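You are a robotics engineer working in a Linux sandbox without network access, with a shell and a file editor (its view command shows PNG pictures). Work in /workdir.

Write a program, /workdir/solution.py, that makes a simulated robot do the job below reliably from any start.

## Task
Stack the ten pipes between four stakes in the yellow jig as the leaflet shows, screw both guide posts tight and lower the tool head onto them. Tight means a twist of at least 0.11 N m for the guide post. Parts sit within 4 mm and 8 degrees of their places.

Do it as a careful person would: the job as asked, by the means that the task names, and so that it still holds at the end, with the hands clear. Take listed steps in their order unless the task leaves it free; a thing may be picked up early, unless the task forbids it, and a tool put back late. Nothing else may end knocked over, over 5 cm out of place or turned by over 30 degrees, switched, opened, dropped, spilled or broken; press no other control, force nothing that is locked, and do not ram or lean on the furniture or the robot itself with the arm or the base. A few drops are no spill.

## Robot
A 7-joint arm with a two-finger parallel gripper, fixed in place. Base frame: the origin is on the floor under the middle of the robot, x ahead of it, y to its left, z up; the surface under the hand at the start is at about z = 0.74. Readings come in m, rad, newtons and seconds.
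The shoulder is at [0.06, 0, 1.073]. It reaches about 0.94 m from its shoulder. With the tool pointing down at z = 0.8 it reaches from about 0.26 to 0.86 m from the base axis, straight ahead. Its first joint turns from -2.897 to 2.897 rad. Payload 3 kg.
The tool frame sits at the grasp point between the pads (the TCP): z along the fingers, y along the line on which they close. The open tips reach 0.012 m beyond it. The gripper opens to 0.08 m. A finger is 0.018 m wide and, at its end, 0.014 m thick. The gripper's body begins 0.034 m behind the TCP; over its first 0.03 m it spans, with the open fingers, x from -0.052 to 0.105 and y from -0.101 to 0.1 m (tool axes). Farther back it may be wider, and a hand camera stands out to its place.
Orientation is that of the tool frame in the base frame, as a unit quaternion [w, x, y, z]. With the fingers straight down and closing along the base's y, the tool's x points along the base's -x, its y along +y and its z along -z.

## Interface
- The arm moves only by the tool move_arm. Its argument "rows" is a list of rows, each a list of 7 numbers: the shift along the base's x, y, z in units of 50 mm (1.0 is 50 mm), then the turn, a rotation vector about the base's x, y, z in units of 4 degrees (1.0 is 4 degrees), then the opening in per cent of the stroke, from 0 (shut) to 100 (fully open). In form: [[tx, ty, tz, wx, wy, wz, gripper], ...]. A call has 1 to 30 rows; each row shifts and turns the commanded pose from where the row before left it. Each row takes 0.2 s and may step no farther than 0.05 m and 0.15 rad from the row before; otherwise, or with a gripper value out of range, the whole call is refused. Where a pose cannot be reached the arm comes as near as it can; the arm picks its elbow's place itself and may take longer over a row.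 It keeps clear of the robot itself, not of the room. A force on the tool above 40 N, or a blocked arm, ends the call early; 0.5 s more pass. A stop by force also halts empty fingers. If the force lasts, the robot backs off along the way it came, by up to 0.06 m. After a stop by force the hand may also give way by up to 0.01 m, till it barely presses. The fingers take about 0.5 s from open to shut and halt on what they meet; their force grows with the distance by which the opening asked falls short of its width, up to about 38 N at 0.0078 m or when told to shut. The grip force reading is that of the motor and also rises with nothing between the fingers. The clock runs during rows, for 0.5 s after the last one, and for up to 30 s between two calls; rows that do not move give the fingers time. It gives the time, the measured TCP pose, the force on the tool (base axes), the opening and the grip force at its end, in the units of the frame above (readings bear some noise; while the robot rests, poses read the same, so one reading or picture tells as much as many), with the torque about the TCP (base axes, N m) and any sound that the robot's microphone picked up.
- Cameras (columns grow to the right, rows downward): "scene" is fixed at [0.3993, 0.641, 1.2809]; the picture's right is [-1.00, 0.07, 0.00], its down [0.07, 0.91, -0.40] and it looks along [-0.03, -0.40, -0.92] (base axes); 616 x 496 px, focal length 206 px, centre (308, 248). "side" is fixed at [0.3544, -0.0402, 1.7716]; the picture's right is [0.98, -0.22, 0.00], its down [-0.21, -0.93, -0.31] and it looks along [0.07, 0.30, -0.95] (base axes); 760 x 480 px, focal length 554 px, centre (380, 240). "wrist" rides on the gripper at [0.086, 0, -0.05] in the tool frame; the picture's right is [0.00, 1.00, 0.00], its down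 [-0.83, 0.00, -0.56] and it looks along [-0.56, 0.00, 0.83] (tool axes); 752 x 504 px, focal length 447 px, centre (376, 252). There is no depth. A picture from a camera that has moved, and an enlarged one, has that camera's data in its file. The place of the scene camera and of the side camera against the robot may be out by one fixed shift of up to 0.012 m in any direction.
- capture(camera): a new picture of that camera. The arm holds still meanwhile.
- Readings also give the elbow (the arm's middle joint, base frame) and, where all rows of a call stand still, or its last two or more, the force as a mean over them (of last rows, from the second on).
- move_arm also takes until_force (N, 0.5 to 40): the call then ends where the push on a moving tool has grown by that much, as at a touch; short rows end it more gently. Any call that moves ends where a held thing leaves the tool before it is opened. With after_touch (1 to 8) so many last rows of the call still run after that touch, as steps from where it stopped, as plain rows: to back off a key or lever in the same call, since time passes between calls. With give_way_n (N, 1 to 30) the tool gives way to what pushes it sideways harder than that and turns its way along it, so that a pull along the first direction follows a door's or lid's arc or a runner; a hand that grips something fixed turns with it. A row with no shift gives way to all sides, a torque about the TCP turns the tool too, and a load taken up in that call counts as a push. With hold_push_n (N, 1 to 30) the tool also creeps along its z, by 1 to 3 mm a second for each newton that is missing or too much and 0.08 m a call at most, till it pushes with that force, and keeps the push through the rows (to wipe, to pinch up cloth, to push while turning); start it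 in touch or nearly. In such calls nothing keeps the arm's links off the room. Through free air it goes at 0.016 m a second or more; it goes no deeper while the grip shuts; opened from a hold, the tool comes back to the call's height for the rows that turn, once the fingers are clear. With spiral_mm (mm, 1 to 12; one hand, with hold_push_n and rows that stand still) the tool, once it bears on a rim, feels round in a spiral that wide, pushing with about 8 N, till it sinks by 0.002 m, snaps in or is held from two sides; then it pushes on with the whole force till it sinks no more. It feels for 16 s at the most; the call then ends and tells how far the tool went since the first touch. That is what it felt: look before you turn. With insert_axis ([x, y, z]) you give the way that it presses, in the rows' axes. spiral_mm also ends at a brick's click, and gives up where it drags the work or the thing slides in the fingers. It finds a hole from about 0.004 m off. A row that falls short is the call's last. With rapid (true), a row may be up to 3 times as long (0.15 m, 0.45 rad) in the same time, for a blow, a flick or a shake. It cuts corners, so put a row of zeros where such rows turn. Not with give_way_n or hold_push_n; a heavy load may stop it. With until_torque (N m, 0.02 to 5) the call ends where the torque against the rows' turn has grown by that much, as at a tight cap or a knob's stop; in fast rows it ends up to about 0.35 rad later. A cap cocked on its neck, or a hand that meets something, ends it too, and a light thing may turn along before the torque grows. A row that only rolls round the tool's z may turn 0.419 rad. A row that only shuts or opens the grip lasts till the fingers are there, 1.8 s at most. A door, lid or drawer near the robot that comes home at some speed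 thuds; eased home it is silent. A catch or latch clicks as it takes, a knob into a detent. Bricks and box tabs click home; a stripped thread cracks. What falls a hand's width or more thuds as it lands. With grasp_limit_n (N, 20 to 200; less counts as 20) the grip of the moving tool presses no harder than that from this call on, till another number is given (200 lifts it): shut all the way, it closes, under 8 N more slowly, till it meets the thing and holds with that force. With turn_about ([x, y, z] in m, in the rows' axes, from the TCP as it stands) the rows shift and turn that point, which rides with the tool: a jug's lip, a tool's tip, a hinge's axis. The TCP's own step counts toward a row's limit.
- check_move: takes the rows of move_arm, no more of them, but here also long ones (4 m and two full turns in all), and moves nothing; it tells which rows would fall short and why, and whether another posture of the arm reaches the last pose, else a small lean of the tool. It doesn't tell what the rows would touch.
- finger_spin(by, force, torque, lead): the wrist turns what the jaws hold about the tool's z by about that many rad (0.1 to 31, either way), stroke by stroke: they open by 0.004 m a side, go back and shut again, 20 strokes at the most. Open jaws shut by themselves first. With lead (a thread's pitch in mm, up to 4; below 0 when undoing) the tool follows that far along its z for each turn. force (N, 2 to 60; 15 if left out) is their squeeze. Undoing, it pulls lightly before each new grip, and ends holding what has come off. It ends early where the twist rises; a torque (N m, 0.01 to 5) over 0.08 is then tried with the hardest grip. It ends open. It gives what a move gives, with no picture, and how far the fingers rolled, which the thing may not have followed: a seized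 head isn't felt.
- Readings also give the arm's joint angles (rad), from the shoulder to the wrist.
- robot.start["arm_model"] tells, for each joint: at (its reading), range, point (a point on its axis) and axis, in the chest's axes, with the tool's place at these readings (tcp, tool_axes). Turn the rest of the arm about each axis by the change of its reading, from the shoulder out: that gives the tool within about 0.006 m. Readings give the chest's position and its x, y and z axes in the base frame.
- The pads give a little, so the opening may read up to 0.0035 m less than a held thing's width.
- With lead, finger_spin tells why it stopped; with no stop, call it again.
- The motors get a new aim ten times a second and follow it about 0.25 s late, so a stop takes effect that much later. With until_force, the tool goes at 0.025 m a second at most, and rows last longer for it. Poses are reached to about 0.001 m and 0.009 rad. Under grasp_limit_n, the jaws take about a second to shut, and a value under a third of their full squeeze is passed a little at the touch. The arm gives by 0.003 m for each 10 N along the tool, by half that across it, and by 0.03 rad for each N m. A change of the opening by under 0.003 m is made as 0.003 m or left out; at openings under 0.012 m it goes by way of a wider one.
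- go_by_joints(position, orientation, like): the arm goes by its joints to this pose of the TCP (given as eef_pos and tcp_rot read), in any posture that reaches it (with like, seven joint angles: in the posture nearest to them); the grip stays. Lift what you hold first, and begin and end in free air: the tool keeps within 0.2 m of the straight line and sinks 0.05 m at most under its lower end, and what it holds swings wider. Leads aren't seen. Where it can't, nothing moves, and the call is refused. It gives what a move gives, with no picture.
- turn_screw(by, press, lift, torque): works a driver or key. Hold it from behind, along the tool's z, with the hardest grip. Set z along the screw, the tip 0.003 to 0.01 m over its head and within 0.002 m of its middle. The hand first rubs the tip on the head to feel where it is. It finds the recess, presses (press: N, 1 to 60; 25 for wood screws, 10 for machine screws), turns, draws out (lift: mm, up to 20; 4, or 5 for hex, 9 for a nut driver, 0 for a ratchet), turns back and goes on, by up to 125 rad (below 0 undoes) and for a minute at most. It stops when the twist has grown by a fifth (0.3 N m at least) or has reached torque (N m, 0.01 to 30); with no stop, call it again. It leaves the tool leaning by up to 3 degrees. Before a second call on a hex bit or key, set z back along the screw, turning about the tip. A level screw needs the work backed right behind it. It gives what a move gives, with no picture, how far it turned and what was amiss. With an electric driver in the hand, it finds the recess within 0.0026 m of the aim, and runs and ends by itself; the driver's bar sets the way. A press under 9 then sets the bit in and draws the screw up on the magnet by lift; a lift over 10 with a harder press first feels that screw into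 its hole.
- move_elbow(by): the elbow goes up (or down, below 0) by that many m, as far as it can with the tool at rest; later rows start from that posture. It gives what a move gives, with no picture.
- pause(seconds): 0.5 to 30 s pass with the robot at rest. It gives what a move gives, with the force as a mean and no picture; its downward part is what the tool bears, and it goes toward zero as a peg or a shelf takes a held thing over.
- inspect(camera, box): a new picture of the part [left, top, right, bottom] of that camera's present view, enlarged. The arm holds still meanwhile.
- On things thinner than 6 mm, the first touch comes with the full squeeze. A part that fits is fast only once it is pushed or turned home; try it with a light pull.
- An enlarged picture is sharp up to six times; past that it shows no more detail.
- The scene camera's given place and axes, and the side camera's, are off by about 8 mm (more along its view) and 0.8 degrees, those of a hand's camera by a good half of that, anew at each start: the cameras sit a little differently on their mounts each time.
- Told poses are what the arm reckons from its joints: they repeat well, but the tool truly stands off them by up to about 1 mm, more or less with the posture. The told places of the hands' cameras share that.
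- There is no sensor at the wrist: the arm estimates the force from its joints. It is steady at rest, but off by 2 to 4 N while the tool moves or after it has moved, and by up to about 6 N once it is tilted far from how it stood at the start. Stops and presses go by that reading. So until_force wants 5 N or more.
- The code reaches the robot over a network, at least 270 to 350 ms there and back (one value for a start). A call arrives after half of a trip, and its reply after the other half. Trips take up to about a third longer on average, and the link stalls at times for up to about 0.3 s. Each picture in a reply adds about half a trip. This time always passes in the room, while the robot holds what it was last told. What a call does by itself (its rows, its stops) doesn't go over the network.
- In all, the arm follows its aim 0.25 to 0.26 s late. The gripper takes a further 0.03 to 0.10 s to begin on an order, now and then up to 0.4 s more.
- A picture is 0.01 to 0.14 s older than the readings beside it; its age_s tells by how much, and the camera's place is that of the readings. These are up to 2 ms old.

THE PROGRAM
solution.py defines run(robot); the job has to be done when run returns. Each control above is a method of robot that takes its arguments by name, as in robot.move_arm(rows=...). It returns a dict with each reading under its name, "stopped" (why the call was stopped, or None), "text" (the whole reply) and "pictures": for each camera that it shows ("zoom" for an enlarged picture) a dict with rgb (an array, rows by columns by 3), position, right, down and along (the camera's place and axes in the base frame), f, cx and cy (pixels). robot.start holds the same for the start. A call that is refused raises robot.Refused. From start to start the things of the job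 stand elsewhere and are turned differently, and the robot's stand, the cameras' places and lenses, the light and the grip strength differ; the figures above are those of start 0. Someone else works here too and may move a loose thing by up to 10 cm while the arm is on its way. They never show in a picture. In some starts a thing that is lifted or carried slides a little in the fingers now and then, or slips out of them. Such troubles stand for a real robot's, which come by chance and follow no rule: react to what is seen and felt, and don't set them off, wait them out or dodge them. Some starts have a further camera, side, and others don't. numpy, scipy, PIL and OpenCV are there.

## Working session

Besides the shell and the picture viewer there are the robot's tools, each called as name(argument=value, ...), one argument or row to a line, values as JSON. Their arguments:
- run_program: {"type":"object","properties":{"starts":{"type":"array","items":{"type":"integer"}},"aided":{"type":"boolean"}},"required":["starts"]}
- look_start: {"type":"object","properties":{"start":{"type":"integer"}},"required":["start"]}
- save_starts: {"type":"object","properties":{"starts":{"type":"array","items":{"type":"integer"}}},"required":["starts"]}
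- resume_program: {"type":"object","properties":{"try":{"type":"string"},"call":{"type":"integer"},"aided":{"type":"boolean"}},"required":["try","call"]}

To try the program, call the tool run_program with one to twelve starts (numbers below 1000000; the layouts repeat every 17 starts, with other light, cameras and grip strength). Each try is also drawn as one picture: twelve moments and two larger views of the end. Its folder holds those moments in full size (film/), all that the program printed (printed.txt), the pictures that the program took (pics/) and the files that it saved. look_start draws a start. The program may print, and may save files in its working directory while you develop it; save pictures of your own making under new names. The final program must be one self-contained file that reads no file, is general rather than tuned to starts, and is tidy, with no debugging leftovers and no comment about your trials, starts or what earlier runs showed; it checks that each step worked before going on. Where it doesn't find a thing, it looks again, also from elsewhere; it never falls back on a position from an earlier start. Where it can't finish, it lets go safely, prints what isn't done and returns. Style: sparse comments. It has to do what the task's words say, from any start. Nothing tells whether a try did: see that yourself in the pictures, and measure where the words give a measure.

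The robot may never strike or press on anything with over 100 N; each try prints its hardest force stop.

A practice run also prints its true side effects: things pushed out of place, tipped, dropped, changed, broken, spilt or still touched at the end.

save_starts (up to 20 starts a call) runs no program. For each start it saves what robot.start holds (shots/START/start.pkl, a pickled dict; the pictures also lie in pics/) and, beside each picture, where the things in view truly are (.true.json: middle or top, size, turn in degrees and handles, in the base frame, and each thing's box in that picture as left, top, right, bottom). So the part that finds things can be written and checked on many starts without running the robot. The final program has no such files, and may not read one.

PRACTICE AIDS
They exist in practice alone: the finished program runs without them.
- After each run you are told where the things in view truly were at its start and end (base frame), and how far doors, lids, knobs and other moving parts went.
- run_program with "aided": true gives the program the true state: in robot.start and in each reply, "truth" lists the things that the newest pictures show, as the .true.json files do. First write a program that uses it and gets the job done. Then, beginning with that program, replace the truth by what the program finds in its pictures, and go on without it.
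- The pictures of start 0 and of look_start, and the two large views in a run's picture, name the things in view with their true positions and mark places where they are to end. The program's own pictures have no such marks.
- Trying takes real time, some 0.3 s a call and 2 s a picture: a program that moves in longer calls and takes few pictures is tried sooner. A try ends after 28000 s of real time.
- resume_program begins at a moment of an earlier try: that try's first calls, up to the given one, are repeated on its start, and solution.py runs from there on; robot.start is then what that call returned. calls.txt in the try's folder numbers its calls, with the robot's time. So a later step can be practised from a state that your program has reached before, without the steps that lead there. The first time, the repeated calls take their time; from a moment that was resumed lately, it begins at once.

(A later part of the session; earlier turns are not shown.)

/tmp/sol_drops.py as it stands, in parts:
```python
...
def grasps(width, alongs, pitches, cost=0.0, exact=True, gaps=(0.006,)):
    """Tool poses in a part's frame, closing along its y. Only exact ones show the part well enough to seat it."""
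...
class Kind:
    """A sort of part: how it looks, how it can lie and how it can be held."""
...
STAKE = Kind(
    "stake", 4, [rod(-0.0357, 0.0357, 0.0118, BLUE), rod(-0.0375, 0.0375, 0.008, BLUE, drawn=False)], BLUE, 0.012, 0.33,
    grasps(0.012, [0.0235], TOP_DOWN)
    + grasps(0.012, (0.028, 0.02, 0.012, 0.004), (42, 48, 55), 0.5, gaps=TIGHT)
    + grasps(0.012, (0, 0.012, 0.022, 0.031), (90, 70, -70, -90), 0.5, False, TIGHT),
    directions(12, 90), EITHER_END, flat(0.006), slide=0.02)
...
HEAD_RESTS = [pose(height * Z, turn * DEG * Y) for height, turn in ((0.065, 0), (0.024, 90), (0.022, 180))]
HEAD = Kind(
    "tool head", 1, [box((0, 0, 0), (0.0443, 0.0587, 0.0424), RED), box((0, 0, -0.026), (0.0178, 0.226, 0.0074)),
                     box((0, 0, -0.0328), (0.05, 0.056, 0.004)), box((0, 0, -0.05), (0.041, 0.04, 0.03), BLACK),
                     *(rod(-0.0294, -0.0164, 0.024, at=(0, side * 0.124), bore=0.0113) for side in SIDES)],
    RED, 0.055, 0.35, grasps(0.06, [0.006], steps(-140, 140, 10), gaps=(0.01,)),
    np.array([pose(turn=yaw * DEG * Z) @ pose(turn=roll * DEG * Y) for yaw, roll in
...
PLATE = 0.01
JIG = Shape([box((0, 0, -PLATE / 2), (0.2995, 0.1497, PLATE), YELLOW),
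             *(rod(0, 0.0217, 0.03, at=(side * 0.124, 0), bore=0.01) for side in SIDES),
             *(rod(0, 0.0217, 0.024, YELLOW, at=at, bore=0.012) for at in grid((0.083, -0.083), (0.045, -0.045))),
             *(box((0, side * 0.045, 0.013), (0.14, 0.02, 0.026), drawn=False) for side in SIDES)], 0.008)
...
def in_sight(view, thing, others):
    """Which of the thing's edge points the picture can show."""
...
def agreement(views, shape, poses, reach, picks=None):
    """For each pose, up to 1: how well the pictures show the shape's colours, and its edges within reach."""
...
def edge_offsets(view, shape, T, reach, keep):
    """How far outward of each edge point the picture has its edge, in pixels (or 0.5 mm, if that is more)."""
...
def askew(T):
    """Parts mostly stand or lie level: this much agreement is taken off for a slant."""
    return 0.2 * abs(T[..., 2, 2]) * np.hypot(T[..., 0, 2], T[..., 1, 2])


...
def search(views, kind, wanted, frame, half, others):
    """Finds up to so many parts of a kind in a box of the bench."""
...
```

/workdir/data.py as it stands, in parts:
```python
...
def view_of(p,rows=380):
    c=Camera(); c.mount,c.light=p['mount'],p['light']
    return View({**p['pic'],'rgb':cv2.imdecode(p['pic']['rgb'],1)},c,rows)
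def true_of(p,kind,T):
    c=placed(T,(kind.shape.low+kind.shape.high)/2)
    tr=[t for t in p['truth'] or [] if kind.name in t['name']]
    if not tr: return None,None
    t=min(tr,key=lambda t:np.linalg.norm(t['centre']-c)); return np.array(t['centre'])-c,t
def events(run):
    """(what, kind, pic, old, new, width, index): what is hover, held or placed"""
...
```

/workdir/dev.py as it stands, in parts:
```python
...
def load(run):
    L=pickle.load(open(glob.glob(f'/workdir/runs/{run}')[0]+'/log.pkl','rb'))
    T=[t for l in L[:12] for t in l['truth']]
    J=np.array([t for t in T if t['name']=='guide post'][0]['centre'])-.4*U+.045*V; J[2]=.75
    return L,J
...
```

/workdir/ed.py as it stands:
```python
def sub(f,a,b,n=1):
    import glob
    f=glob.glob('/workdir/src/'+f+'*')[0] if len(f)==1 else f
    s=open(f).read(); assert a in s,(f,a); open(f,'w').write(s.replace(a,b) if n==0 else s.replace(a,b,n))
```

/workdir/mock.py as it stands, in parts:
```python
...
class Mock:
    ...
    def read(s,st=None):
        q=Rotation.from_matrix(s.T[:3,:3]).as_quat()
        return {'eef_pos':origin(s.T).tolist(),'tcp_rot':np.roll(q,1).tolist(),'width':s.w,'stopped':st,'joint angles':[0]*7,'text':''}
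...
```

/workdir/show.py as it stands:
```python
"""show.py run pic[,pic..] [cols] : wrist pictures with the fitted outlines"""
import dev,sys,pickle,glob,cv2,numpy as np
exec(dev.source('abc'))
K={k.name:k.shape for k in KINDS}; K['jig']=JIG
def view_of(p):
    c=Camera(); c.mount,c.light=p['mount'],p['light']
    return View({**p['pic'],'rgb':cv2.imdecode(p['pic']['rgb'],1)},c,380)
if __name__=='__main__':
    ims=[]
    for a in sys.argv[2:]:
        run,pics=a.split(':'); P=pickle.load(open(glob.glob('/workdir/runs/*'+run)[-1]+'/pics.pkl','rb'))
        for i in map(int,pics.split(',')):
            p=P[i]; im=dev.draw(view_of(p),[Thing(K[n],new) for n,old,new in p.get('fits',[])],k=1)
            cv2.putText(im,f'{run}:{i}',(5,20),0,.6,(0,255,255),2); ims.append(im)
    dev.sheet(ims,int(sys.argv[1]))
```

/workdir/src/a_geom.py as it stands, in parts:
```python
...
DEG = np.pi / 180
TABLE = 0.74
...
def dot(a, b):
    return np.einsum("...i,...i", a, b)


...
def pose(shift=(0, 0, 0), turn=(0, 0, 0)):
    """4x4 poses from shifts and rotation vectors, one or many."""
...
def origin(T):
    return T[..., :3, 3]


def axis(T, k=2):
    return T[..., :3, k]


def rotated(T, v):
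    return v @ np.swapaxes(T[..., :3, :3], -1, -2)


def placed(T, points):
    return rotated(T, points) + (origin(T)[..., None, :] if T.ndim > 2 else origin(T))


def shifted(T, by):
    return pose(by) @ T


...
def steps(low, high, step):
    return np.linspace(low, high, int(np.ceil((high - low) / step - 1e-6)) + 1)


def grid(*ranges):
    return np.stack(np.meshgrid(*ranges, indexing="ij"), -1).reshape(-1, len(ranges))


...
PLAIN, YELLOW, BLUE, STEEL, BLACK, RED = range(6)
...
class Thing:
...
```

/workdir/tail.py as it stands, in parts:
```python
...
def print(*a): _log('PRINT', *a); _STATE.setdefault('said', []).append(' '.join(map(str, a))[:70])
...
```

View /workdir/v/a.png

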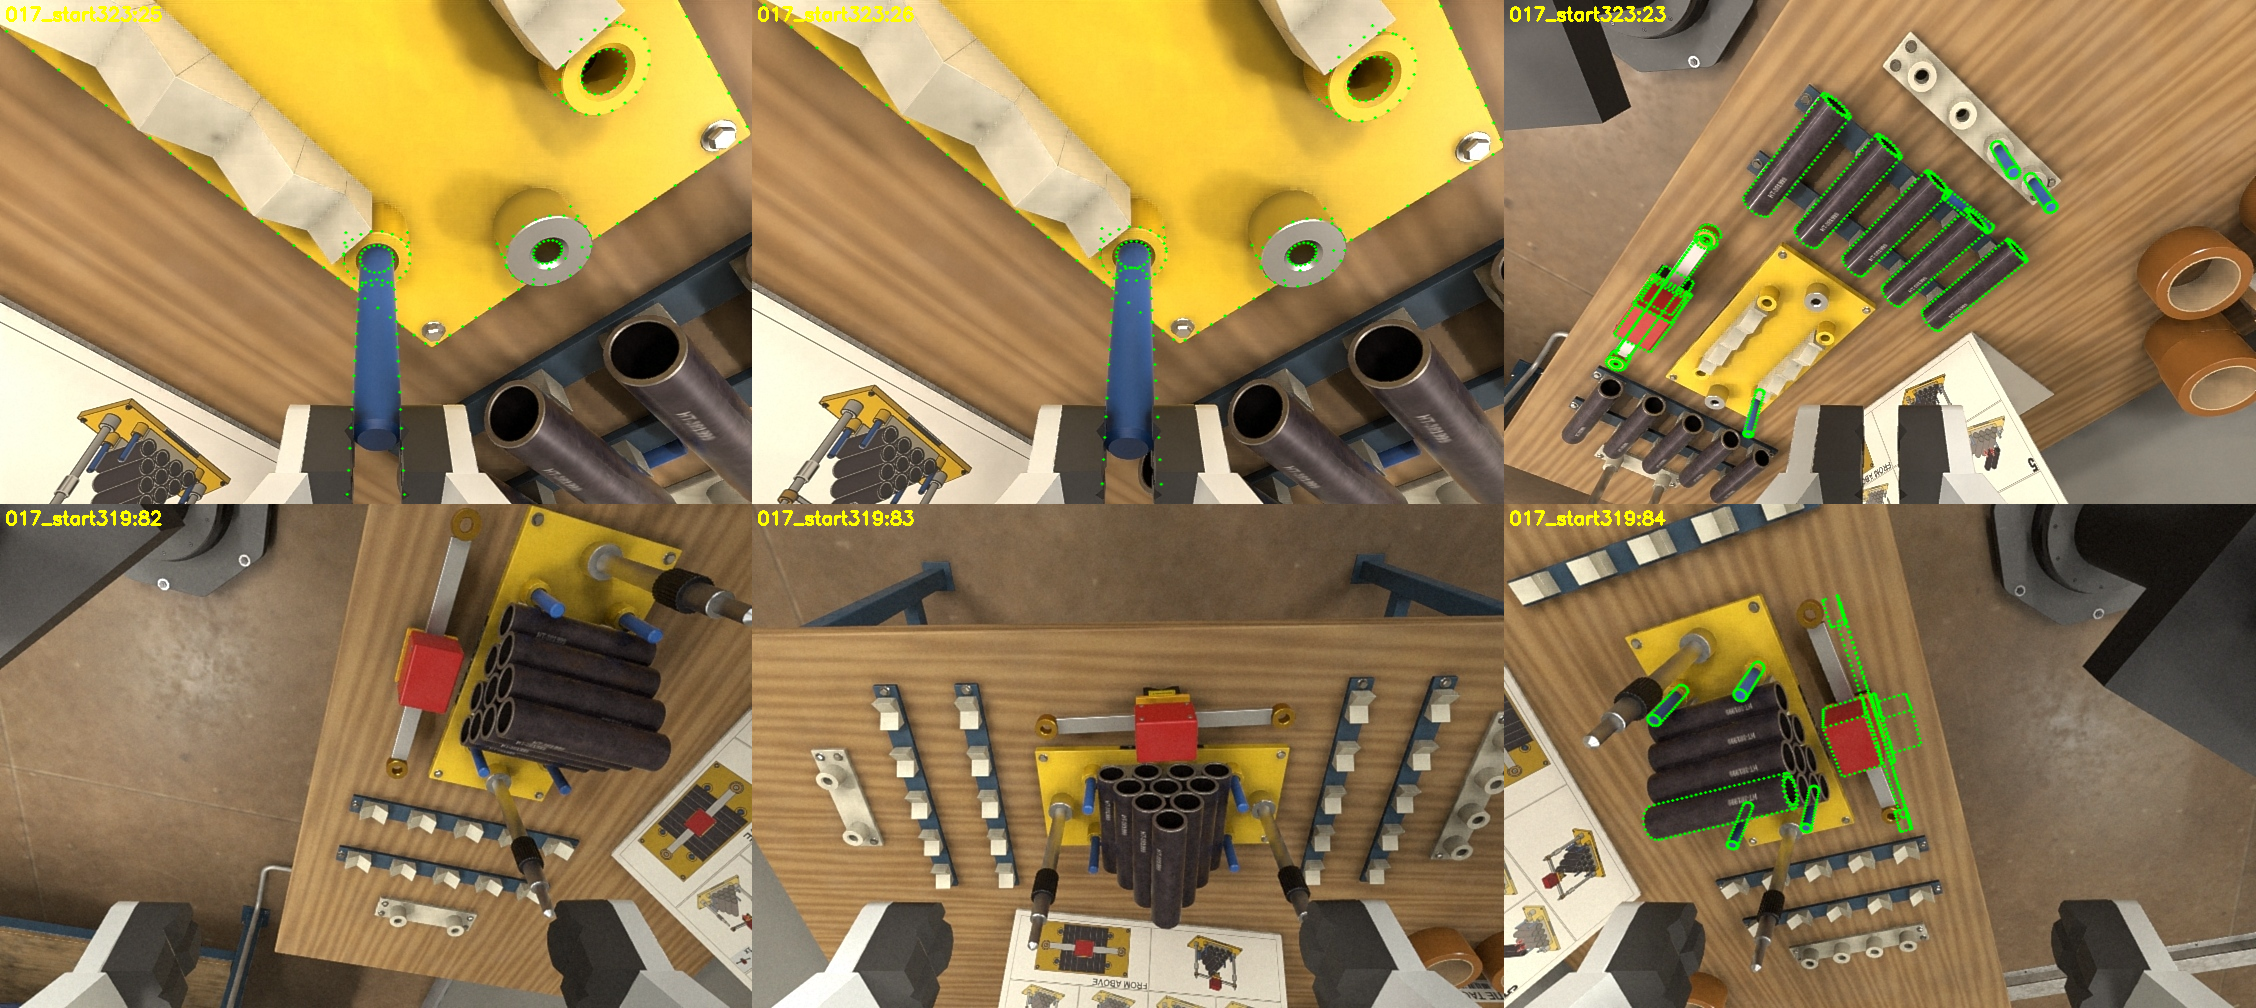

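```bash
cd /workdir; grep -B3 -A400 "left the tool" runs/017_start325/log.txt | grep -v "align pipe\|align stake [2-9]\|mouth\|inhand pipe\|END\|feel short\|finger_spin" | cut -c1-240 | head -48; grep -B1 -A8 "isn't where" runs/017_start327/log.txt | grep -v "align pipe\|align stake" | cut -c1-200 | head; cat data.py t_inhand.py
```

```text
 502.1    move_arm {'until_force': 7.5} z 0.9205 F [2.4, -3.2, 0.9] Tz -0.02 w 0.0281  
 503.3    grip 0.0156 39.2 [0.91, 0.51, -0.83, 1.98, 0.48, 0.86, -0.96]
 508.4    move_arm {} z 1.0750 F [1.7, -4.3, -0.8] Tz 0.26 w 0.0 stopped in row 14: the held thing left the tool ['heard: thud']
 508.4 PRINT Looking again: stopped in row 14: the held thing left the tool; the commanded pose is now the measured one.
 512.5    move_arm {'until_force': 15} z 1.1247 F [0.2, -1.1, -1.6] Tz 0.14 w 0.008  
 527.8    align tool head 2 pic 56 0.53 moved [-0.2 -0.5  0.2] turn 0.7 err [-0.7 -0.9 -1.2]
 527.8 search guide post 0 of 1 views 3 pic 56 t 2.8 [0.07, 0.09, 0.11, 0.08, 0.08, 0.13, 0.11, 0.15, 0.09, 0.12]
 546.7    go_by_joints {'position': [0.4249, 0.2786, 1.1491], 'orientation': [0.008, 0.881, -0.473, 0.016], 'like': [0.6520832802398937, 0.0, 0.0, 2.1, 0.0, 1.1, -1.5040649989210264]} z 1.1491 F [2.2, -1.8, -0.3] Tz 0.2 w 0.008  
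 546.7    align tool head 5 pic 59 0.58 moved [0.4 0.6 0.2] turn 0.5 err [-0.4 -0.1 -1. ]
 546.7 search guide post 1 of 1 views 6 pic 59 t 1.1 [0.38] [245.  70.  21.] [-0.44, 0.9, 0.02]
 546.7 PLAN guide post 1 0 t 0.0 [400.  47. 181.] tilt 1 yaw 48 span 0.592 -> [-124.    0.  194.] tilt 0 yaw 44 span 0.464 g [ 0.   0.  39.5]
 554.6    align guide post 1 pic 60 0.41 moved [-1.3  1.2  0. ] turn 0.1 err [144.3   0.8  91.5]
 559.5    move_arm {'until_force': 7.5} z 0.9217 F [1.0, -2.0, 0.6] Tz 0.13 w 0.0281  
 560.6    grip 0.0156 38.6 [0.37, 0.56, -0.18, 1.67, 0.12, 0.93, -0.91]
 570.7    inhand guide post pic 61 0.33 n 1 w 0.0156 moved [-0.7  0.5 -0.4] turn 0.2 err [-380.   -42.1  128.4]
 570.7    align jig/other 1 pic 61 0.43 moved [-0.6 -1.5 -0. ] turn 0.0 
 574.1    move_arm {'until_force': 7.5} z 0.9346 F [3.3, -1.8, -2.0] Tz 0.25 w 0.0156 stopped in row 2: TOUCH 
 578.7    align guide post 1 pic 62 0.34 moved [-0.8 -1.2  1.2] turn 0.1 err [-380.1  -43.5  103.7]
 578.7 TIGHTEN
 580.6    align guide post 1 pic 63 0.32 moved [-0.1 -0.1 -0. ] turn 0.0 err [-380.2  -43.6  103.7]
 585.5    move_arm {'until_force': 7.5} z 0.9332 F [2.1, -2.1, 1.0] Tz 0.26 w 0.0274  
 695.0    align guide post 1 pic 64 0.37 moved [-0.8 -0.9 -3.7] turn 0.0 err [-380.2  -43.3   98.8]
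 695.0 PLAN guide post 1 0 t 0.7 none
 695.0 PLAN guide post 1 0 t 0.6 none
 695.0 PLAN guide post 1 19 t 2.5 [258.  43.  24.] tilt 1 yaw 48 span 0.527 -> [480. -25.  16.] tilt 0 yaw 42 span 0.589 g [ -4.   0. -30.]
 706.4    align guide post 1 pic 65 0.30 moved [ 0.3 -0.9 -0. ] turn 0.6 err [ 3.6 -2.2 -1.1]
 711.4    move_arm {'until_force': 7.5} z 0.7635 F [1.7, -2.4, 0.7] Tz 0.25 w 0.0285  
 712.6    grip 0.0152 39.4 [0.25, 0.68, 0.14, 1.97, -0.16, 0.49, -0.75]
 718.0    inhand guide post pic 66 0.44 n 1 w 0.0152 moved [-1. -0. -0.] turn 0.2 err [-0.5 -3.6 -1.6]
 721.2    move_arm {'until_force': 7.5} z 0.7543 F [3.1, -1.9, -1.4] Tz 0.2 w 0.0152 stopped in row 1: TOUCH 
 741.6    align guide post 3 pic 69 0.46 moved [0.6 4.3 0.6] turn 1.3 err [-0.4  0.5  1.4]
 741.6 PLAN guide post 1 0 t 0.1 [481.   9.  20.] tilt 24 yaw 39 span 0.683 -> [130.  -3. 155.] tilt 66 yaw 71 span 0.420 g [-7.  0.  0.]
 753.0    align guide post 1 pic 70 0.47 moved [ 0.6 -0.6  0. ] turn 0.8 err [ 0.6 -0.1  1.4]
 757.8    move_arm {'until_force': 7.5} z 0.7599 F [4.2, -3.0, 0.1] Tz -0.01 w 0.0365  
 759.0    grip 0.0232 39.2 [0.08, 1.1, 0.09, 1.1, -0.33, 1.29, -0.48]
 768.4    inhand guide post pic 71 0.30 n 1 w 0.0232 moved [ 0.8 -0.7 -1.6] turn 0.1 err [ 2.7 -1.4 -1.7]
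 768.4    align jig/other 1 pic 71 0.00 moved [0. 0. 0.] turn 0.0 
 771.5    move_arm {'until_force': 7.5} z 0.9027 F [-0.1, -4.0, -1.3] Tz -0.09 w 0.0232 stopped in row 2: TOUCH 
 778.6    move_arm {'hold_push_n': 9, 'spiral_mm': 4, 'insert_axis': [0, 0, -1]} z 0.8959 F [2.6, -2.7, -3.6] Tz -0.03 w 0.0236 stopped in row 5: the force on the tool passed its limit at 40 N (the readings are from after the stop) ['the to
 783.2    align guide post 1 pic 72 0.55 moved [ 0.2 -0.1  1.9] turn 0.1 err [ 1.7 -0.8 -0.6]
 783.2 TIGHTEN
 788.9    align guide post 1 pic 73 0.37 moved [-1.1  0.6  0. ] turn 0.0 err [ 0.7 -0.2 -0.6]
 793.8    move_arm {'until_force': 7.5} z 0.9334 F [2.1, -2.7, 1.4] Tz 0.25 w 0.0281  ['stops so far: 1, the hardest at 40 N']
 902.5    align guide post 1 pic 74 0.36 moved [-0.1  0.1 -2.4] turn 0.1 err [ 1.4 -0.6 -0.9]
 902.5 PLAN tool head 1 0 t 0.0 [ -24. -161.   70.] tilt 1 yaw -14 span 0.286 -> [  0.   0. 228.] tilt 0 yaw -4 span 0.448 g [0. 0. 6.]
 910.3    align tool head 1 pic 75 0.49 moved [ 0.1  0.5 -0. ] turn 0.0 err [-0.3  0.4 -1. ]
 915.2    move_arm {'until_force': 7.5} z 0.8098 F [1.6, -2.3, 2.0] Tz 0.12 w 0.0802  ['stops so far: 1, the hardest at 40 N']
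 916.9    grip 0.06 38.6 [-0.01, 0.21, 0.81, 2.78, -0.58, 0.27, 0.66]
 840.7    align tool head 1 pic 64 0.12 moved [ 0.4 -0.  -0. ] turn 0.4 err [-92.   38.1  -0.9]
 840.7 PRINT Looking again: a tool head isn't where it should be.
 845.1    move_arm {'until_force': 15} z 0.9397 F [-2.0, 0.0, -1.0] Tz 0.08 w 0.0801  
 861.9 search tool head 1 of 1 views 3 pic 67 t 0.4 [0.6] [  58. -185.   64.] [0.0, -0.0, 1.0]
 861.9 PLAN tool head 1 0 t 0.0 [  58. -185.   70.] tilt 0 yaw 16 span 0.323 -> [  0.   0. 228.] tilt 0 yaw 6 span 0.499 g [0. 0. 6.]
import dev,sys,re,time,pickle,glob,cv2,numpy as np
exec(dev.source('abc'))
np.set_printoptions(precision=1,suppress=True,linewidth=200)
K={k.name:k for k in KINDS}
def view_of(p,rows=380):
    c=Camera(); c.mount,c.light=p['mount'],p['light']
    return View({**p['pic'],'rgb':cv2.imdecode(p['pic']['rgb'],1)},c,rows)
def true_of(p,kind,T):
    c=placed(T,(kind.shape.low+kind.shape.high)/2)
    tr=[t for t in p['truth'] or [] if kind.name in t['name']]
    if not tr: return None,None
    t=min(tr,key=lambda t:np.linalg.norm(t['centre']-c)); return np.array(t['centre'])-c,t
def events(run):
    """(what, kind, pic, old, new, width, index): what is hover, held or placed"""
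    P=pickle.load(open(run+'/pics.pkl','rb')); out=[]; state='hover'; w=None
    for l in open(run+'/log.txt'):
        if 'PLAN' in l or 'TIGHTEN' in l: state='hover'
        if 'PRINT' in l: state=None
        m=re.search(r' grip (0\.\d+)',l)
        if m: w=float(m[1]); state='held'
        m=re.search(r'(inhand|align) (stake|pipe|guide post|tool head)(?: 1)? pic (\d+) ',l)
        if m and state:
            i=int(m[3]); p=P[i]; n,old,new=p['fits'][0]
            what='held' if m[1]=='inhand' else state
            out.append((what,K[m[2]],p,old,new,w,i))
            state='placed' if what=='held' else None
    return out
exec(open('data.py').read())
R={}
for run in sorted(glob.glob('runs/012*')):
    for what,kind,p,old,new,w,i in events(run):
        if what=='held' and kind is not PIPE:
            v=view_of(p); tool=p['tool']; row=[]
            for d in (0,.003,-.003,.007,-.007):
                part=Thing(kind.shape,shifted(old,d*axis(tool,0)),kind)
                t2=shifted(tool,d*axis(tool,0)*.5)
                find_in_hand(v,part,t2,w)
                foot=kind.shape.low*Z*(kind is not HEAD)
                if not d: ref=placed(part.pose,foot); row.append((ref-placed(new,foot))@axis(tool,0)*1e3)
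                else: row.append((placed(part.pose,foot)-ref)@axis(tool,0)*1e3)
            R.setdefault(kind.name,[]).append(row)
            if np.abs(row).max()>1: print(run[-3:],i,kind.name,np.array(row))
np.set_printoptions(precision=2)
for k,v in R.items(): v=np.array(v); print(k,len(v),'mean',v.mean(0),'sd',v.std(0))
P=pickle.load(open('runs/010_start303/pics.pkl','rb')); p=P[58]; part=Thing(POST.shape,p['fits'][0][1],POST)
find_in_hand(view_of(p),part,p['tool'],.0098); print(true_of(p,POST,part.pose))
```

```bash
cd /workdir; cat > t_head.py <<'EOF'
exec(open('data.py').read())
def frame_of(run):
    l=[l for l in open(run+'/log.txt') if 'FRAME' in l][0]; o=np.array(eval(l.split('FRAME')[1])); return pose(o,-np.pi/4*Z)
for run,pics in (('runs/017_start319',(82,83,84)),('runs/017_start327',(65,66,67)),('runs/014_start2008',(73,74,75)),('runs/014_start2008',(76,77,78))):
    P=pickle.load(open(run+'/pics.pkl','rb')); views=[view_of(P[i]) for i in pics]; F=frame_of(run)
    jig=Thing(JIG,F@pose(PLATE*Z))
    _f=fit_at
    def fit_at(v,k,seed,o):
        g=shifted(k.guesses,seed); s=agreement(v,k.shape,g,k.reach)-askew(g)
        if not N: print('  seed',placed(np.linalg.inv(F),seed)*1e3,[(round(s[i],2),round(g[i,2,2])) for i in np.argsort(-s)[:8]])
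        r=_f(v,k,seed,o); N.append(round(r[0],2)); return r
    N=[]; t=time.time(); r=search(views,HEAD,1,F,(.62,.26),[jig]); fit_at=_f
    print(run,N,'%.1fs'%(time.time()-t),[(placed(np.linalg.inv(F),origin(p.pose))*1e3,np.round(rotated(np.linalg.inv(F),axis(p.pose))*10),true_of(P[pics[-1]],HEAD,p.pose)[0]*1e3) for p in r])
EOF
python t_head.py; python show.py 3 014_start2008:73,74,75
```

```text
  seed [  -0.4 -123.6   55.7] [(np.float64(0.33), 0), (np.float64(0.33), 0), (np.float64(0.33), 0), (np.float64(0.31), 1), (np.float64(0.31), 1), (np.float64(0.3), 0), (np.float64(0.3), 0), (np.float64(0.29), 1)]
runs/017_start319 [np.float64(0.34), np.float64(0.3), np.float64(0.28), np.float64(0.24), np.float64(0.28), np.float64(0.24), np.float64(0.28), np.float64(0.27), np.float64(0.23), np.float64(0.19)] 5.6s []
  seed [  55.  -185.4   71.3] [(np.float64(0.35), 0), (np.float64(0.34), 1), (np.float64(0.31), 0), (np.float64(0.31), 1), (np.float64(0.3), 1), (np.float64(0.29), 1), (np.float64(0.27), 0), (np.float64(0.27), 0)]
runs/017_start327 [np.float64(0.59)] 0.4s [(array([  56.4, -185.1,   63.8]), array([ 0., -0., 10.]), array([1.1, 0.7, 1.1]))]
  seed [ 69.1 -51.2 100. ] [(np.float64(0.27), 0), (np.float64(0.25), 0), (np.float64(0.25), 0), (np.float64(0.22), 0), (np.float64(0.22), 0), (np.float64(0.21), 0), (np.float64(0.2), 0), (np.float64(0.19), 1)]
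runs/014_start2008 [np.float64(0.24), np.float64(0.24), np.float64(0.23), np.float64(0.23), np.float64(0.21), np.float64(0.19), np.float64(0.19), np.float64(0.16), np.float64(0.23), np.float64(0.14)] 5.7s []
  seed [ 69.1 -48.6 100. ] [(np.float64(0.28), 0), (np.float64(0.25), 0), (np.float64(0.24), 0), (np.float64(0.22), 0), (np.float64(0.22), 0), (np.float64(0.21), 0), (np.float64(0.2), 0), (np.float64(0.2), 1)]
runs/014_start2008 [np.float64(0.29), np.float64(0.25), np.float64(0.27), np.float64(0.26), np.float64(0.21), np.float64(0.28), np.float64(0.16), np.float64(0.28), np.float64(0.15), np.float64(0.23)] 5.4s []
```

View /workdir/v/a.png

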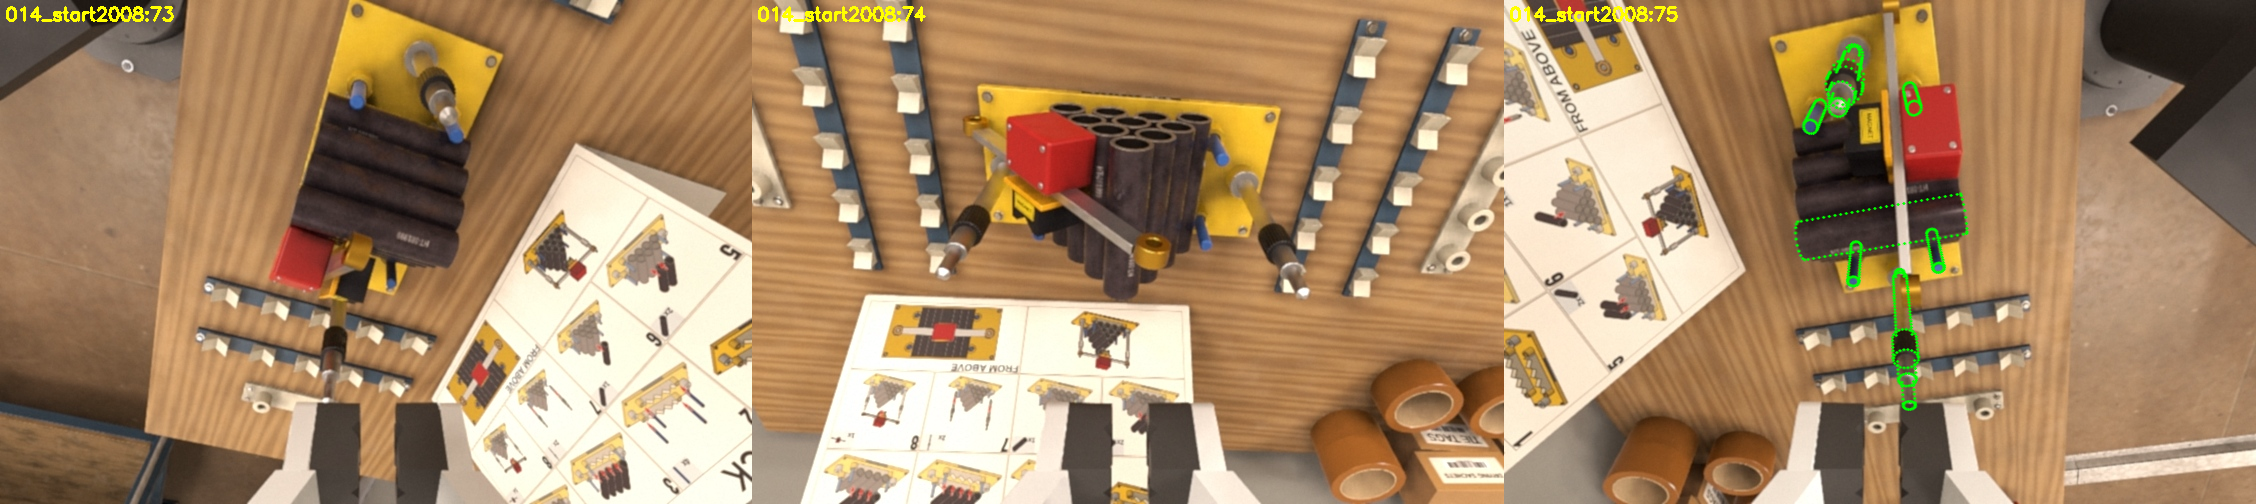

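```bash
cd /workdir; cat > t_width.py <<'EOF'
exec(open('data.py').read())
R={}
for run in sorted(glob.glob('runs/01[2347]*')):
    row=[]
    for what,kind,p,old,new,w,i in events(run):
        if what=='held' and kind is STAKE and abs(new[2,2])>.99 and p['tool'][2,2]<-.9:
            v=view_of(p,400); tool=p['tool']; part=Thing(kind.shape,new,kind)
            keep=in_sight(v,part,())&(kind.shape.edges[:,12]>0)
            pts,n,rim,off,wt=edge_offsets(v,kind.shape,new,4,keep)
            side=np.sign(n@axis(tool,1)); ok=(off<50)&(wt>0)
            fat=sum(np.median(off[ok&(side==s)]) for s in (1,-1))/2
            row.append(fat)
    print(run[-4:],np.round(row,2).tolist()); R[run]=row
a=np.concatenate(list(R.values())); print(np.median(a),a.std(),np.percentile(a,[2,10,90,98]).tolist())
EOF
python t_width.py
```

```text
t304 [-0.23, -0.09, -0.02, -0.15]
t305 [-0.21, -0.07, 0.05, 0.05]
t306 [-0.4, -0.14, -0.18, -0.28]
t307 [-0.47, -0.25, -0.28, -0.18]
t308 [-0.41, -0.02, -0.07, -0.17]
t309 [-0.26, -0.13, 0.02, -0.1]
t310 [-0.32, -0.21, 0.01, -1.43]
t311 [-0.15, -0.16, -0.02, 0.03]
t312 [-0.29, -0.08, 0.0, -0.06]
t313 [-0.34, -0.3, -0.19, -0.13]
t314 [-0.05, -0.03, -0.07, -0.17]
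t315 [-0.16, -0.11, -0.15, -0.1]
t316 [-0.5, -0.38, -0.37, -0.19]
t317 [-0.38, -0.11, -0.02, 0.03]
t318 [-0.22, -0.13, -0.13, 0.08]
1001 [-0.42, -0.03, -0.01]
1002 [-0.41, -0.31, -0.09, -0.24]
1003 [-0.42, -0.18, -0.05, -0.1]
1004 [-0.12, 0.1, -0.03, -0.05]
2005 [-0.2, 0.0, -0.11, -0.12]
2006 [-0.14, 0.2, 0.07, 0.05]
2007 [-0.19, -0.11, 0.07, -0.03]
2008 [-0.35, -0.33, -0.08, -0.29]
3009 [-0.51, -0.52, -0.37, -0.31]
3010 [-0.1, -0.07, 0.04, -0.12]
4011 [-0.27, -0.06, -0.01]
4012 [-0.1, 0.07, 0.03]
t319 [-0.45, -0.06, -0.11, 0.16]
t320 [-0.31, -0.16, -0.18, -0.0]
t321 [-0.17, 0.04, 0.01, 0.09]
t322 [-0.28, -0.07, -0.0, -0.11]
t323 [-0.3, -0.07, -0.52, 0.76, -0.07]
t324 [0.3, -0.16, -0.04, -0.15]
t325 [-0.51, -0.32, -0.19, -0.13]
t326 [-0.13, -0.0, 0.08, -0.04]
t327 [-0.27, -0.1, -0.08, -0.15]
t328 [-0.22, -0.04, 0.03, 0.37]
t329 [-0.41, -0.24, -0.03, -0.07]
t330 [-0.11, 0.26, 0.16, 0.22]
-0.11322702839970589 0.2087115618783527 [-0.5146672894246876, -0.3733393145725131, 0.054007341060787493, 0.2588055130839347]
```

```bash
cd /workdir; cat mock.py; cat t_lost.py; cat dev.py; nproc
```

```text
from dev import *
import warnings
exec(source())
class Refused(Exception): pass
class Mock:
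    Refused=Refused
    def __init__(s):
        s.T=pose((.293,.4576,1.1))@DOWN; s.w=.08; s.start=s.read(); s.n=0; s.job=None; s.trace=[]
    def read(s,st=None):
        q=Rotation.from_matrix(s.T[:3,:3]).as_quat()
        return {'eef_pos':origin(s.T).tolist(),'tcp_rot':np.roll(q,1).tolist(),'width':s.w,'stopped':st,'joint angles':[0]*7,'text':''}
    def check_move(s,rows):
        assert len(rows)<=30; return {'text':'every row is in reach'}
    def move_arm(s,rows,**k):
        assert 1<=len(rows)<=30,len(rows)
        for r in rows:
            r=np.array(r); assert np.linalg.norm(r[:3])<=1 and np.linalg.norm(r[3:6])*4*DEG<=.15,r
            s.T=shifted(turned(s.T,r[3:6]*4*DEG),r[:3]*.05); s.w=r[6]*.0008 or s.held; s.n+=1; s.trace.append(s.T)
        return s.read()
    def finger_spin(s,**k): return s.read('the twist at the wrist rose to the torque asked for')
def desc(T):
    q=polar(T); return 'tilt %2.0f yaw %4.0f span %.3f'%(np.hypot(q[3],q[4])/DEG,q[5]/DEG+45,np.linalg.norm(wrist_of(T)[0]))
class MJob(Job):
    quiet=False
    def confirm(s,part,sigma): pass
    def sight_along(s,seat,pipe): s.travel(seat.hand_above(-0.1*Z+0.03*X)); pipe.pose=seat.rest; s.sighted.add(pipe)
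    def survey(s,*a): s.bench.match()
    def aim_at(s,spot,goal): return goal@np.linalg.inv(s.in_hand)
    def lower(s,spot,goal):
        s.travel(shifted(goal @ np.linalg.inv(s.in_hand), (spot.depth + 0.018) * Z)); s.arm.move(s.aim_at(spot,goal)); return True
    def carry(s,part,hold):
        s.arm.robot.held=hold.grasp.width; Fi=np.linalg.inv(s.bench.frame); n=s.arm.robot.n; t=time.time()-s.t0
        super().carry(part,hold); s.t0=time.time()
        s.hops.append((part.kind.name,hold.spot in s.bench.seats))
        if not s.quiet: print(part.kind.name[:5],(placed(Fi,origin(hold.start))*1000).round(),desc(hold.start@hold.grasp.pose),'->',(placed(Fi,origin(hold.goal))*1000).round(),desc(hold.goal@hold.grasp.pose),'g',(origin(hold.grasp.pose)*1000).round(),'rows',s.arm.robot.n-n,'zmax %.2f'%max(T[2,3] for T in s.arm.robot.trace[n+8:]),'t%.1f'%t)
def make(n):
    import json
    T=[t for c in('scene','side','wrist') for f in glob.glob(f'/workdir/shots/{n}/pics/*{c}.true.json') for t in (lambda d:d['things'] if isinstance(d,dict) else d)(json.load(open(f)))]
    J=np.array([t for t in T if t['name']=='guide post'][0]['centre'])-.4*U+.045*V; J[2]=.75
    r=Mock(); job=MJob(r); b=job.bench=Bench(Thing(JIG,pose(J,-45*DEG*Z))); job.t0=time.time(); job.hops=[]
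    for u in(-.2624,.2624):
        for k in range(-2,3): b.parts.append(Thing(PIPE.shape,b.frame@pose((u,k*.064,.0315),np.pi/2*Y),PIPE))
    for v in(-.0825,-.0275,.0275,.0825): b.parts.append(Thing(STAKE.shape,pose(b.point(-.4,v,.0435)),STAKE))
    for v in(-.045,.045): b.parts.append(Thing(POST.shape,pose(b.point(.4,v,.1425)),POST))
    h=[t for t in T if 'head' in t['name']][0]
    b.parts.append(Thing(HEAD.shape,pose([*h['centre'][:2],.805],(h['yaw']+90)*DEG*Z),HEAD))
    b.note_holders(); return job
if __name__=='__main__':
    for n in sys.argv[1:]:
        job=make(n); print('layout',n,origin(job.bench.frame)); job.quiet=len(sys.argv)>3
        try: job.work()
        except Trouble as e: print('TROUBLE',e)
        print(len(job.hops),job.arm.robot.n*.2)
from dev import *
exec(source('abc'))
cal=pickle.load(open('cal.pkl','rb'))
ims=[]
for r in cal:
    if r[:3]!='008': continue
    L,J=load(r); cam=Camera(); cam.mount=cal[r][0]
    v=View(L[2]['pic'],cam,380); cam.light=(np.median(v.rgb[v.tints[...,YELLOW]>200],0)/PAINT).astype('f4')
    jig=Thing(JIG,cal[r][1]); F=jig.pose@pose(-PLATE*Z)
    idx=[i for i,l in enumerate(L) if l['tag']=='lost']
    for i in idx[::3]:
        tag=L[i-1]['tag']; k=STAKE if 'stake' in tag else POST if 'post' in tag else HEAD
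        views=[View(l['pic'],cam,380) for l in L[i:i+3]]
        t0=time.time(); f=search(views,k,min(k.count,2),F,(.55,.3),[jig])
        tr=[np.array(t['centre']) for l in L[i:i+3] for t in l['truth'] if k.name in t['name']]
        print(r[-3:],k.name,'%.1f'%(time.time()-t0),[('%.2f'%agreement(views,k.shape,p.pose[None],0)[0],(min((placed(p.pose,(k.shape.low+k.shape.high)/2)-tr),key=np.linalg.norm)*1000).round(1),axis(p.pose).round(2)) for p in f])
        ims.append(draw(views[1],f,1,(100,0,650,380)))
sheet(ims,3)
import pickle,glob,sys,time,numpy as np,cv2
np.set_printoptions(precision=4,suppress=True,linewidth=170)
def source(parts=None):
    return '\n\n'.join(open(f).read() for f in sorted(glob.glob('/workdir/src/*.py')) if parts is None or f.split('/')[-1][0] in parts)
U=np.array([1,-1,0])/2**.5; V=np.array([1,1,0])/2**.5
def load(run):
    L=pickle.load(open(glob.glob(f'/workdir/runs/{run}')[0]+'/log.pkl','rb'))
    T=[t for l in L[:12] for t in l['truth']]
    J=np.array([t for t in T if t['name']=='guide post'][0]['centre'])-.4*U+.045*V; J[2]=.75
    return L,J
def draw(view,things,k=2,crop=None,hid=None):
    im=cv2.resize(np.ascontiguousarray(view.rgb[...,::-1]),None,fx=k,fy=k,interpolation=cv2.INTER_CUBIC)
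    for t in things:
        P,_,w,_,_=t.shape.outline(t.pose,view.pose[:3,3]); P=P[w>0]
        if hid and len(P): P=P[~hid(P,view.pose[:3,3],things)]
        for p in view.pixels(P):
            if abs(p).max()<3000: cv2.circle(im,tuple(np.round(((p+.5)*k-.5)*16).astype(int).tolist()),14,(0,255,0),-1,cv2.LINE_AA,4)
    if crop: im=im[int(crop[1]*k):int(crop[3]*k),int(crop[0]*k):int(crop[2]*k)]
    return im
def sheet(ims,cols,out='/workdir/v/a.png',scale=1):
    h=max(i.shape[0] for i in ims);w=max(i.shape[1] for i in ims)
    ims=[np.pad(i,((0,h-i.shape[0]),(0,w-i.shape[1]),(0,0))) for i in ims]
    ims+=[ims[0]*0]*(-len(ims)%cols)
    S=np.vstack([np.hstack(ims[i:i+cols]) for i in range(0,len(ims),cols)])
    cv2.imwrite(out,cv2.resize(S,None,fx=scale,fy=scale,interpolation=cv2.INTER_AREA) if scale!=1 else S)
2
```

```bash
cd /workdir; cp -r src /tmp/src_017; python - <<'EOF'
from ed import sub
# head guesses and resting guesses
sub('b','''    RED, 0.055, 0.35, grasps(0.06, [0.006], steps(-140, 140, 10), gaps=(0.01,)),
    np.array([pose(turn=yaw * DEG * Z) @ pose(turn=roll * DEG * Y) for yaw, roll in
              grid(steps(5, 360, 5), (0, 90, 180))]), pose(turn=[0 * Z, np.pi * Z]), HEAD_RESTS)''',
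'''    RED, 0.055, 0.38, grasps(0.06, [0.006], steps(-140, 140, 10), gaps=(0.01,)),
    Rotation.from_euler("ZXY", grid(steps(9, 180, 9), steps(-45, 45, 15), steps(30, 360, 30)) * DEG),
    pose(turn=[0 * Z, np.pi * Z]), HEAD_RESTS)''')
sub('b','''    Rotation.from_euler("ZXY", grid(steps(9, 180, 9), steps(-45, 45, 15), steps(30, 360, 30)) * DEG),''',
'''    pose(turn=Rotation.from_euler("ZXY", HEAD_ANGLES * DEG).as_rotvec()),''')
sub('b','''HEAD = Kind(''','''HEAD_ANGLES = grid(steps(9, 180, 9), steps(-45, 45, 15), steps(30, 360, 30))
HEAD = Kind(''')
sub('c','''    guesses = shifted(kind.guesses, seed)
''','''    headings = pose((*seed[:2], TABLE), np.outer(steps(5, 360, 5), DEG * Z))
    guesses = np.concatenate([shifted(kind.guesses, seed), *(headings @ lying for lying in kind.lying)])
''')
sub('c','''        scores[dot(axis(guesses, kind.long_axis), axis(guess, kind.long_axis)) > 0.95] = -1
''','''        in_line = abs(axis(guesses, kind.long_axis) @ axis(guess, kind.long_axis)) > 0.95
        scores[in_line & (axis(guesses) @ axis(guess) > 0.8)] = -1
''')
EOF
python t_head.py | sed 's/np.float64//g'
```

```text
  seed [  -0.4 -123.6   55.7] [((0.36), 0), ((0.33), 0), ((0.32), 0), ((0.31), 0), ((0.31), 1), ((0.3), 0), ((0.3), 0), ((0.29), 0)]
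runs/017_start319 [(0.6)] 1.0s [(array([   0.6, -128.2,   62.9]), array([ 0., -0., 10.]), array([1.2, 0.7, 1.9]))]
  seed [  55.  -185.4   71.3] [((0.32), 0), ((0.32), 0), ((0.31), 0), ((0.29), 1), ((0.29), 0), ((0.28), 0), ((0.28), 0), ((0.28), 0)]
runs/017_start327 [(0.59)] 0.5s [(array([  56.3, -185.1,   63.9]), array([-0., -0., 10.]), array([1.2, 0.7, 1. ]))]
  seed [ 69.1 -51.2 100. ] [((0.3), 0), ((0.28), 0), ((0.28), 0), ((0.27), 0), ((0.27), 0), ((0.27), 0), ((0.25), 0), ((0.25), 0)]
runs/014_start2008 [(0.54)] 0.5s [(array([ 65.2, -52.8, 114.1]), array([ -1., -10.,   0.]), array([-0.5, -0.2,  0.5]))]
  seed [ 69.1 -48.6 100. ] [((0.31), 0), ((0.29), 0), ((0.28), 0), ((0.28), 0), ((0.28), 0), ((0.27), 0), ((0.26), 0), ((0.26), 0)]
runs/014_start2008 [(0.53)] 0.6s [(array([ 64.8, -52.5, 113.2]), array([ -1., -10.,   0.]), array([-0.6, -0.4,  1. ]))]
```

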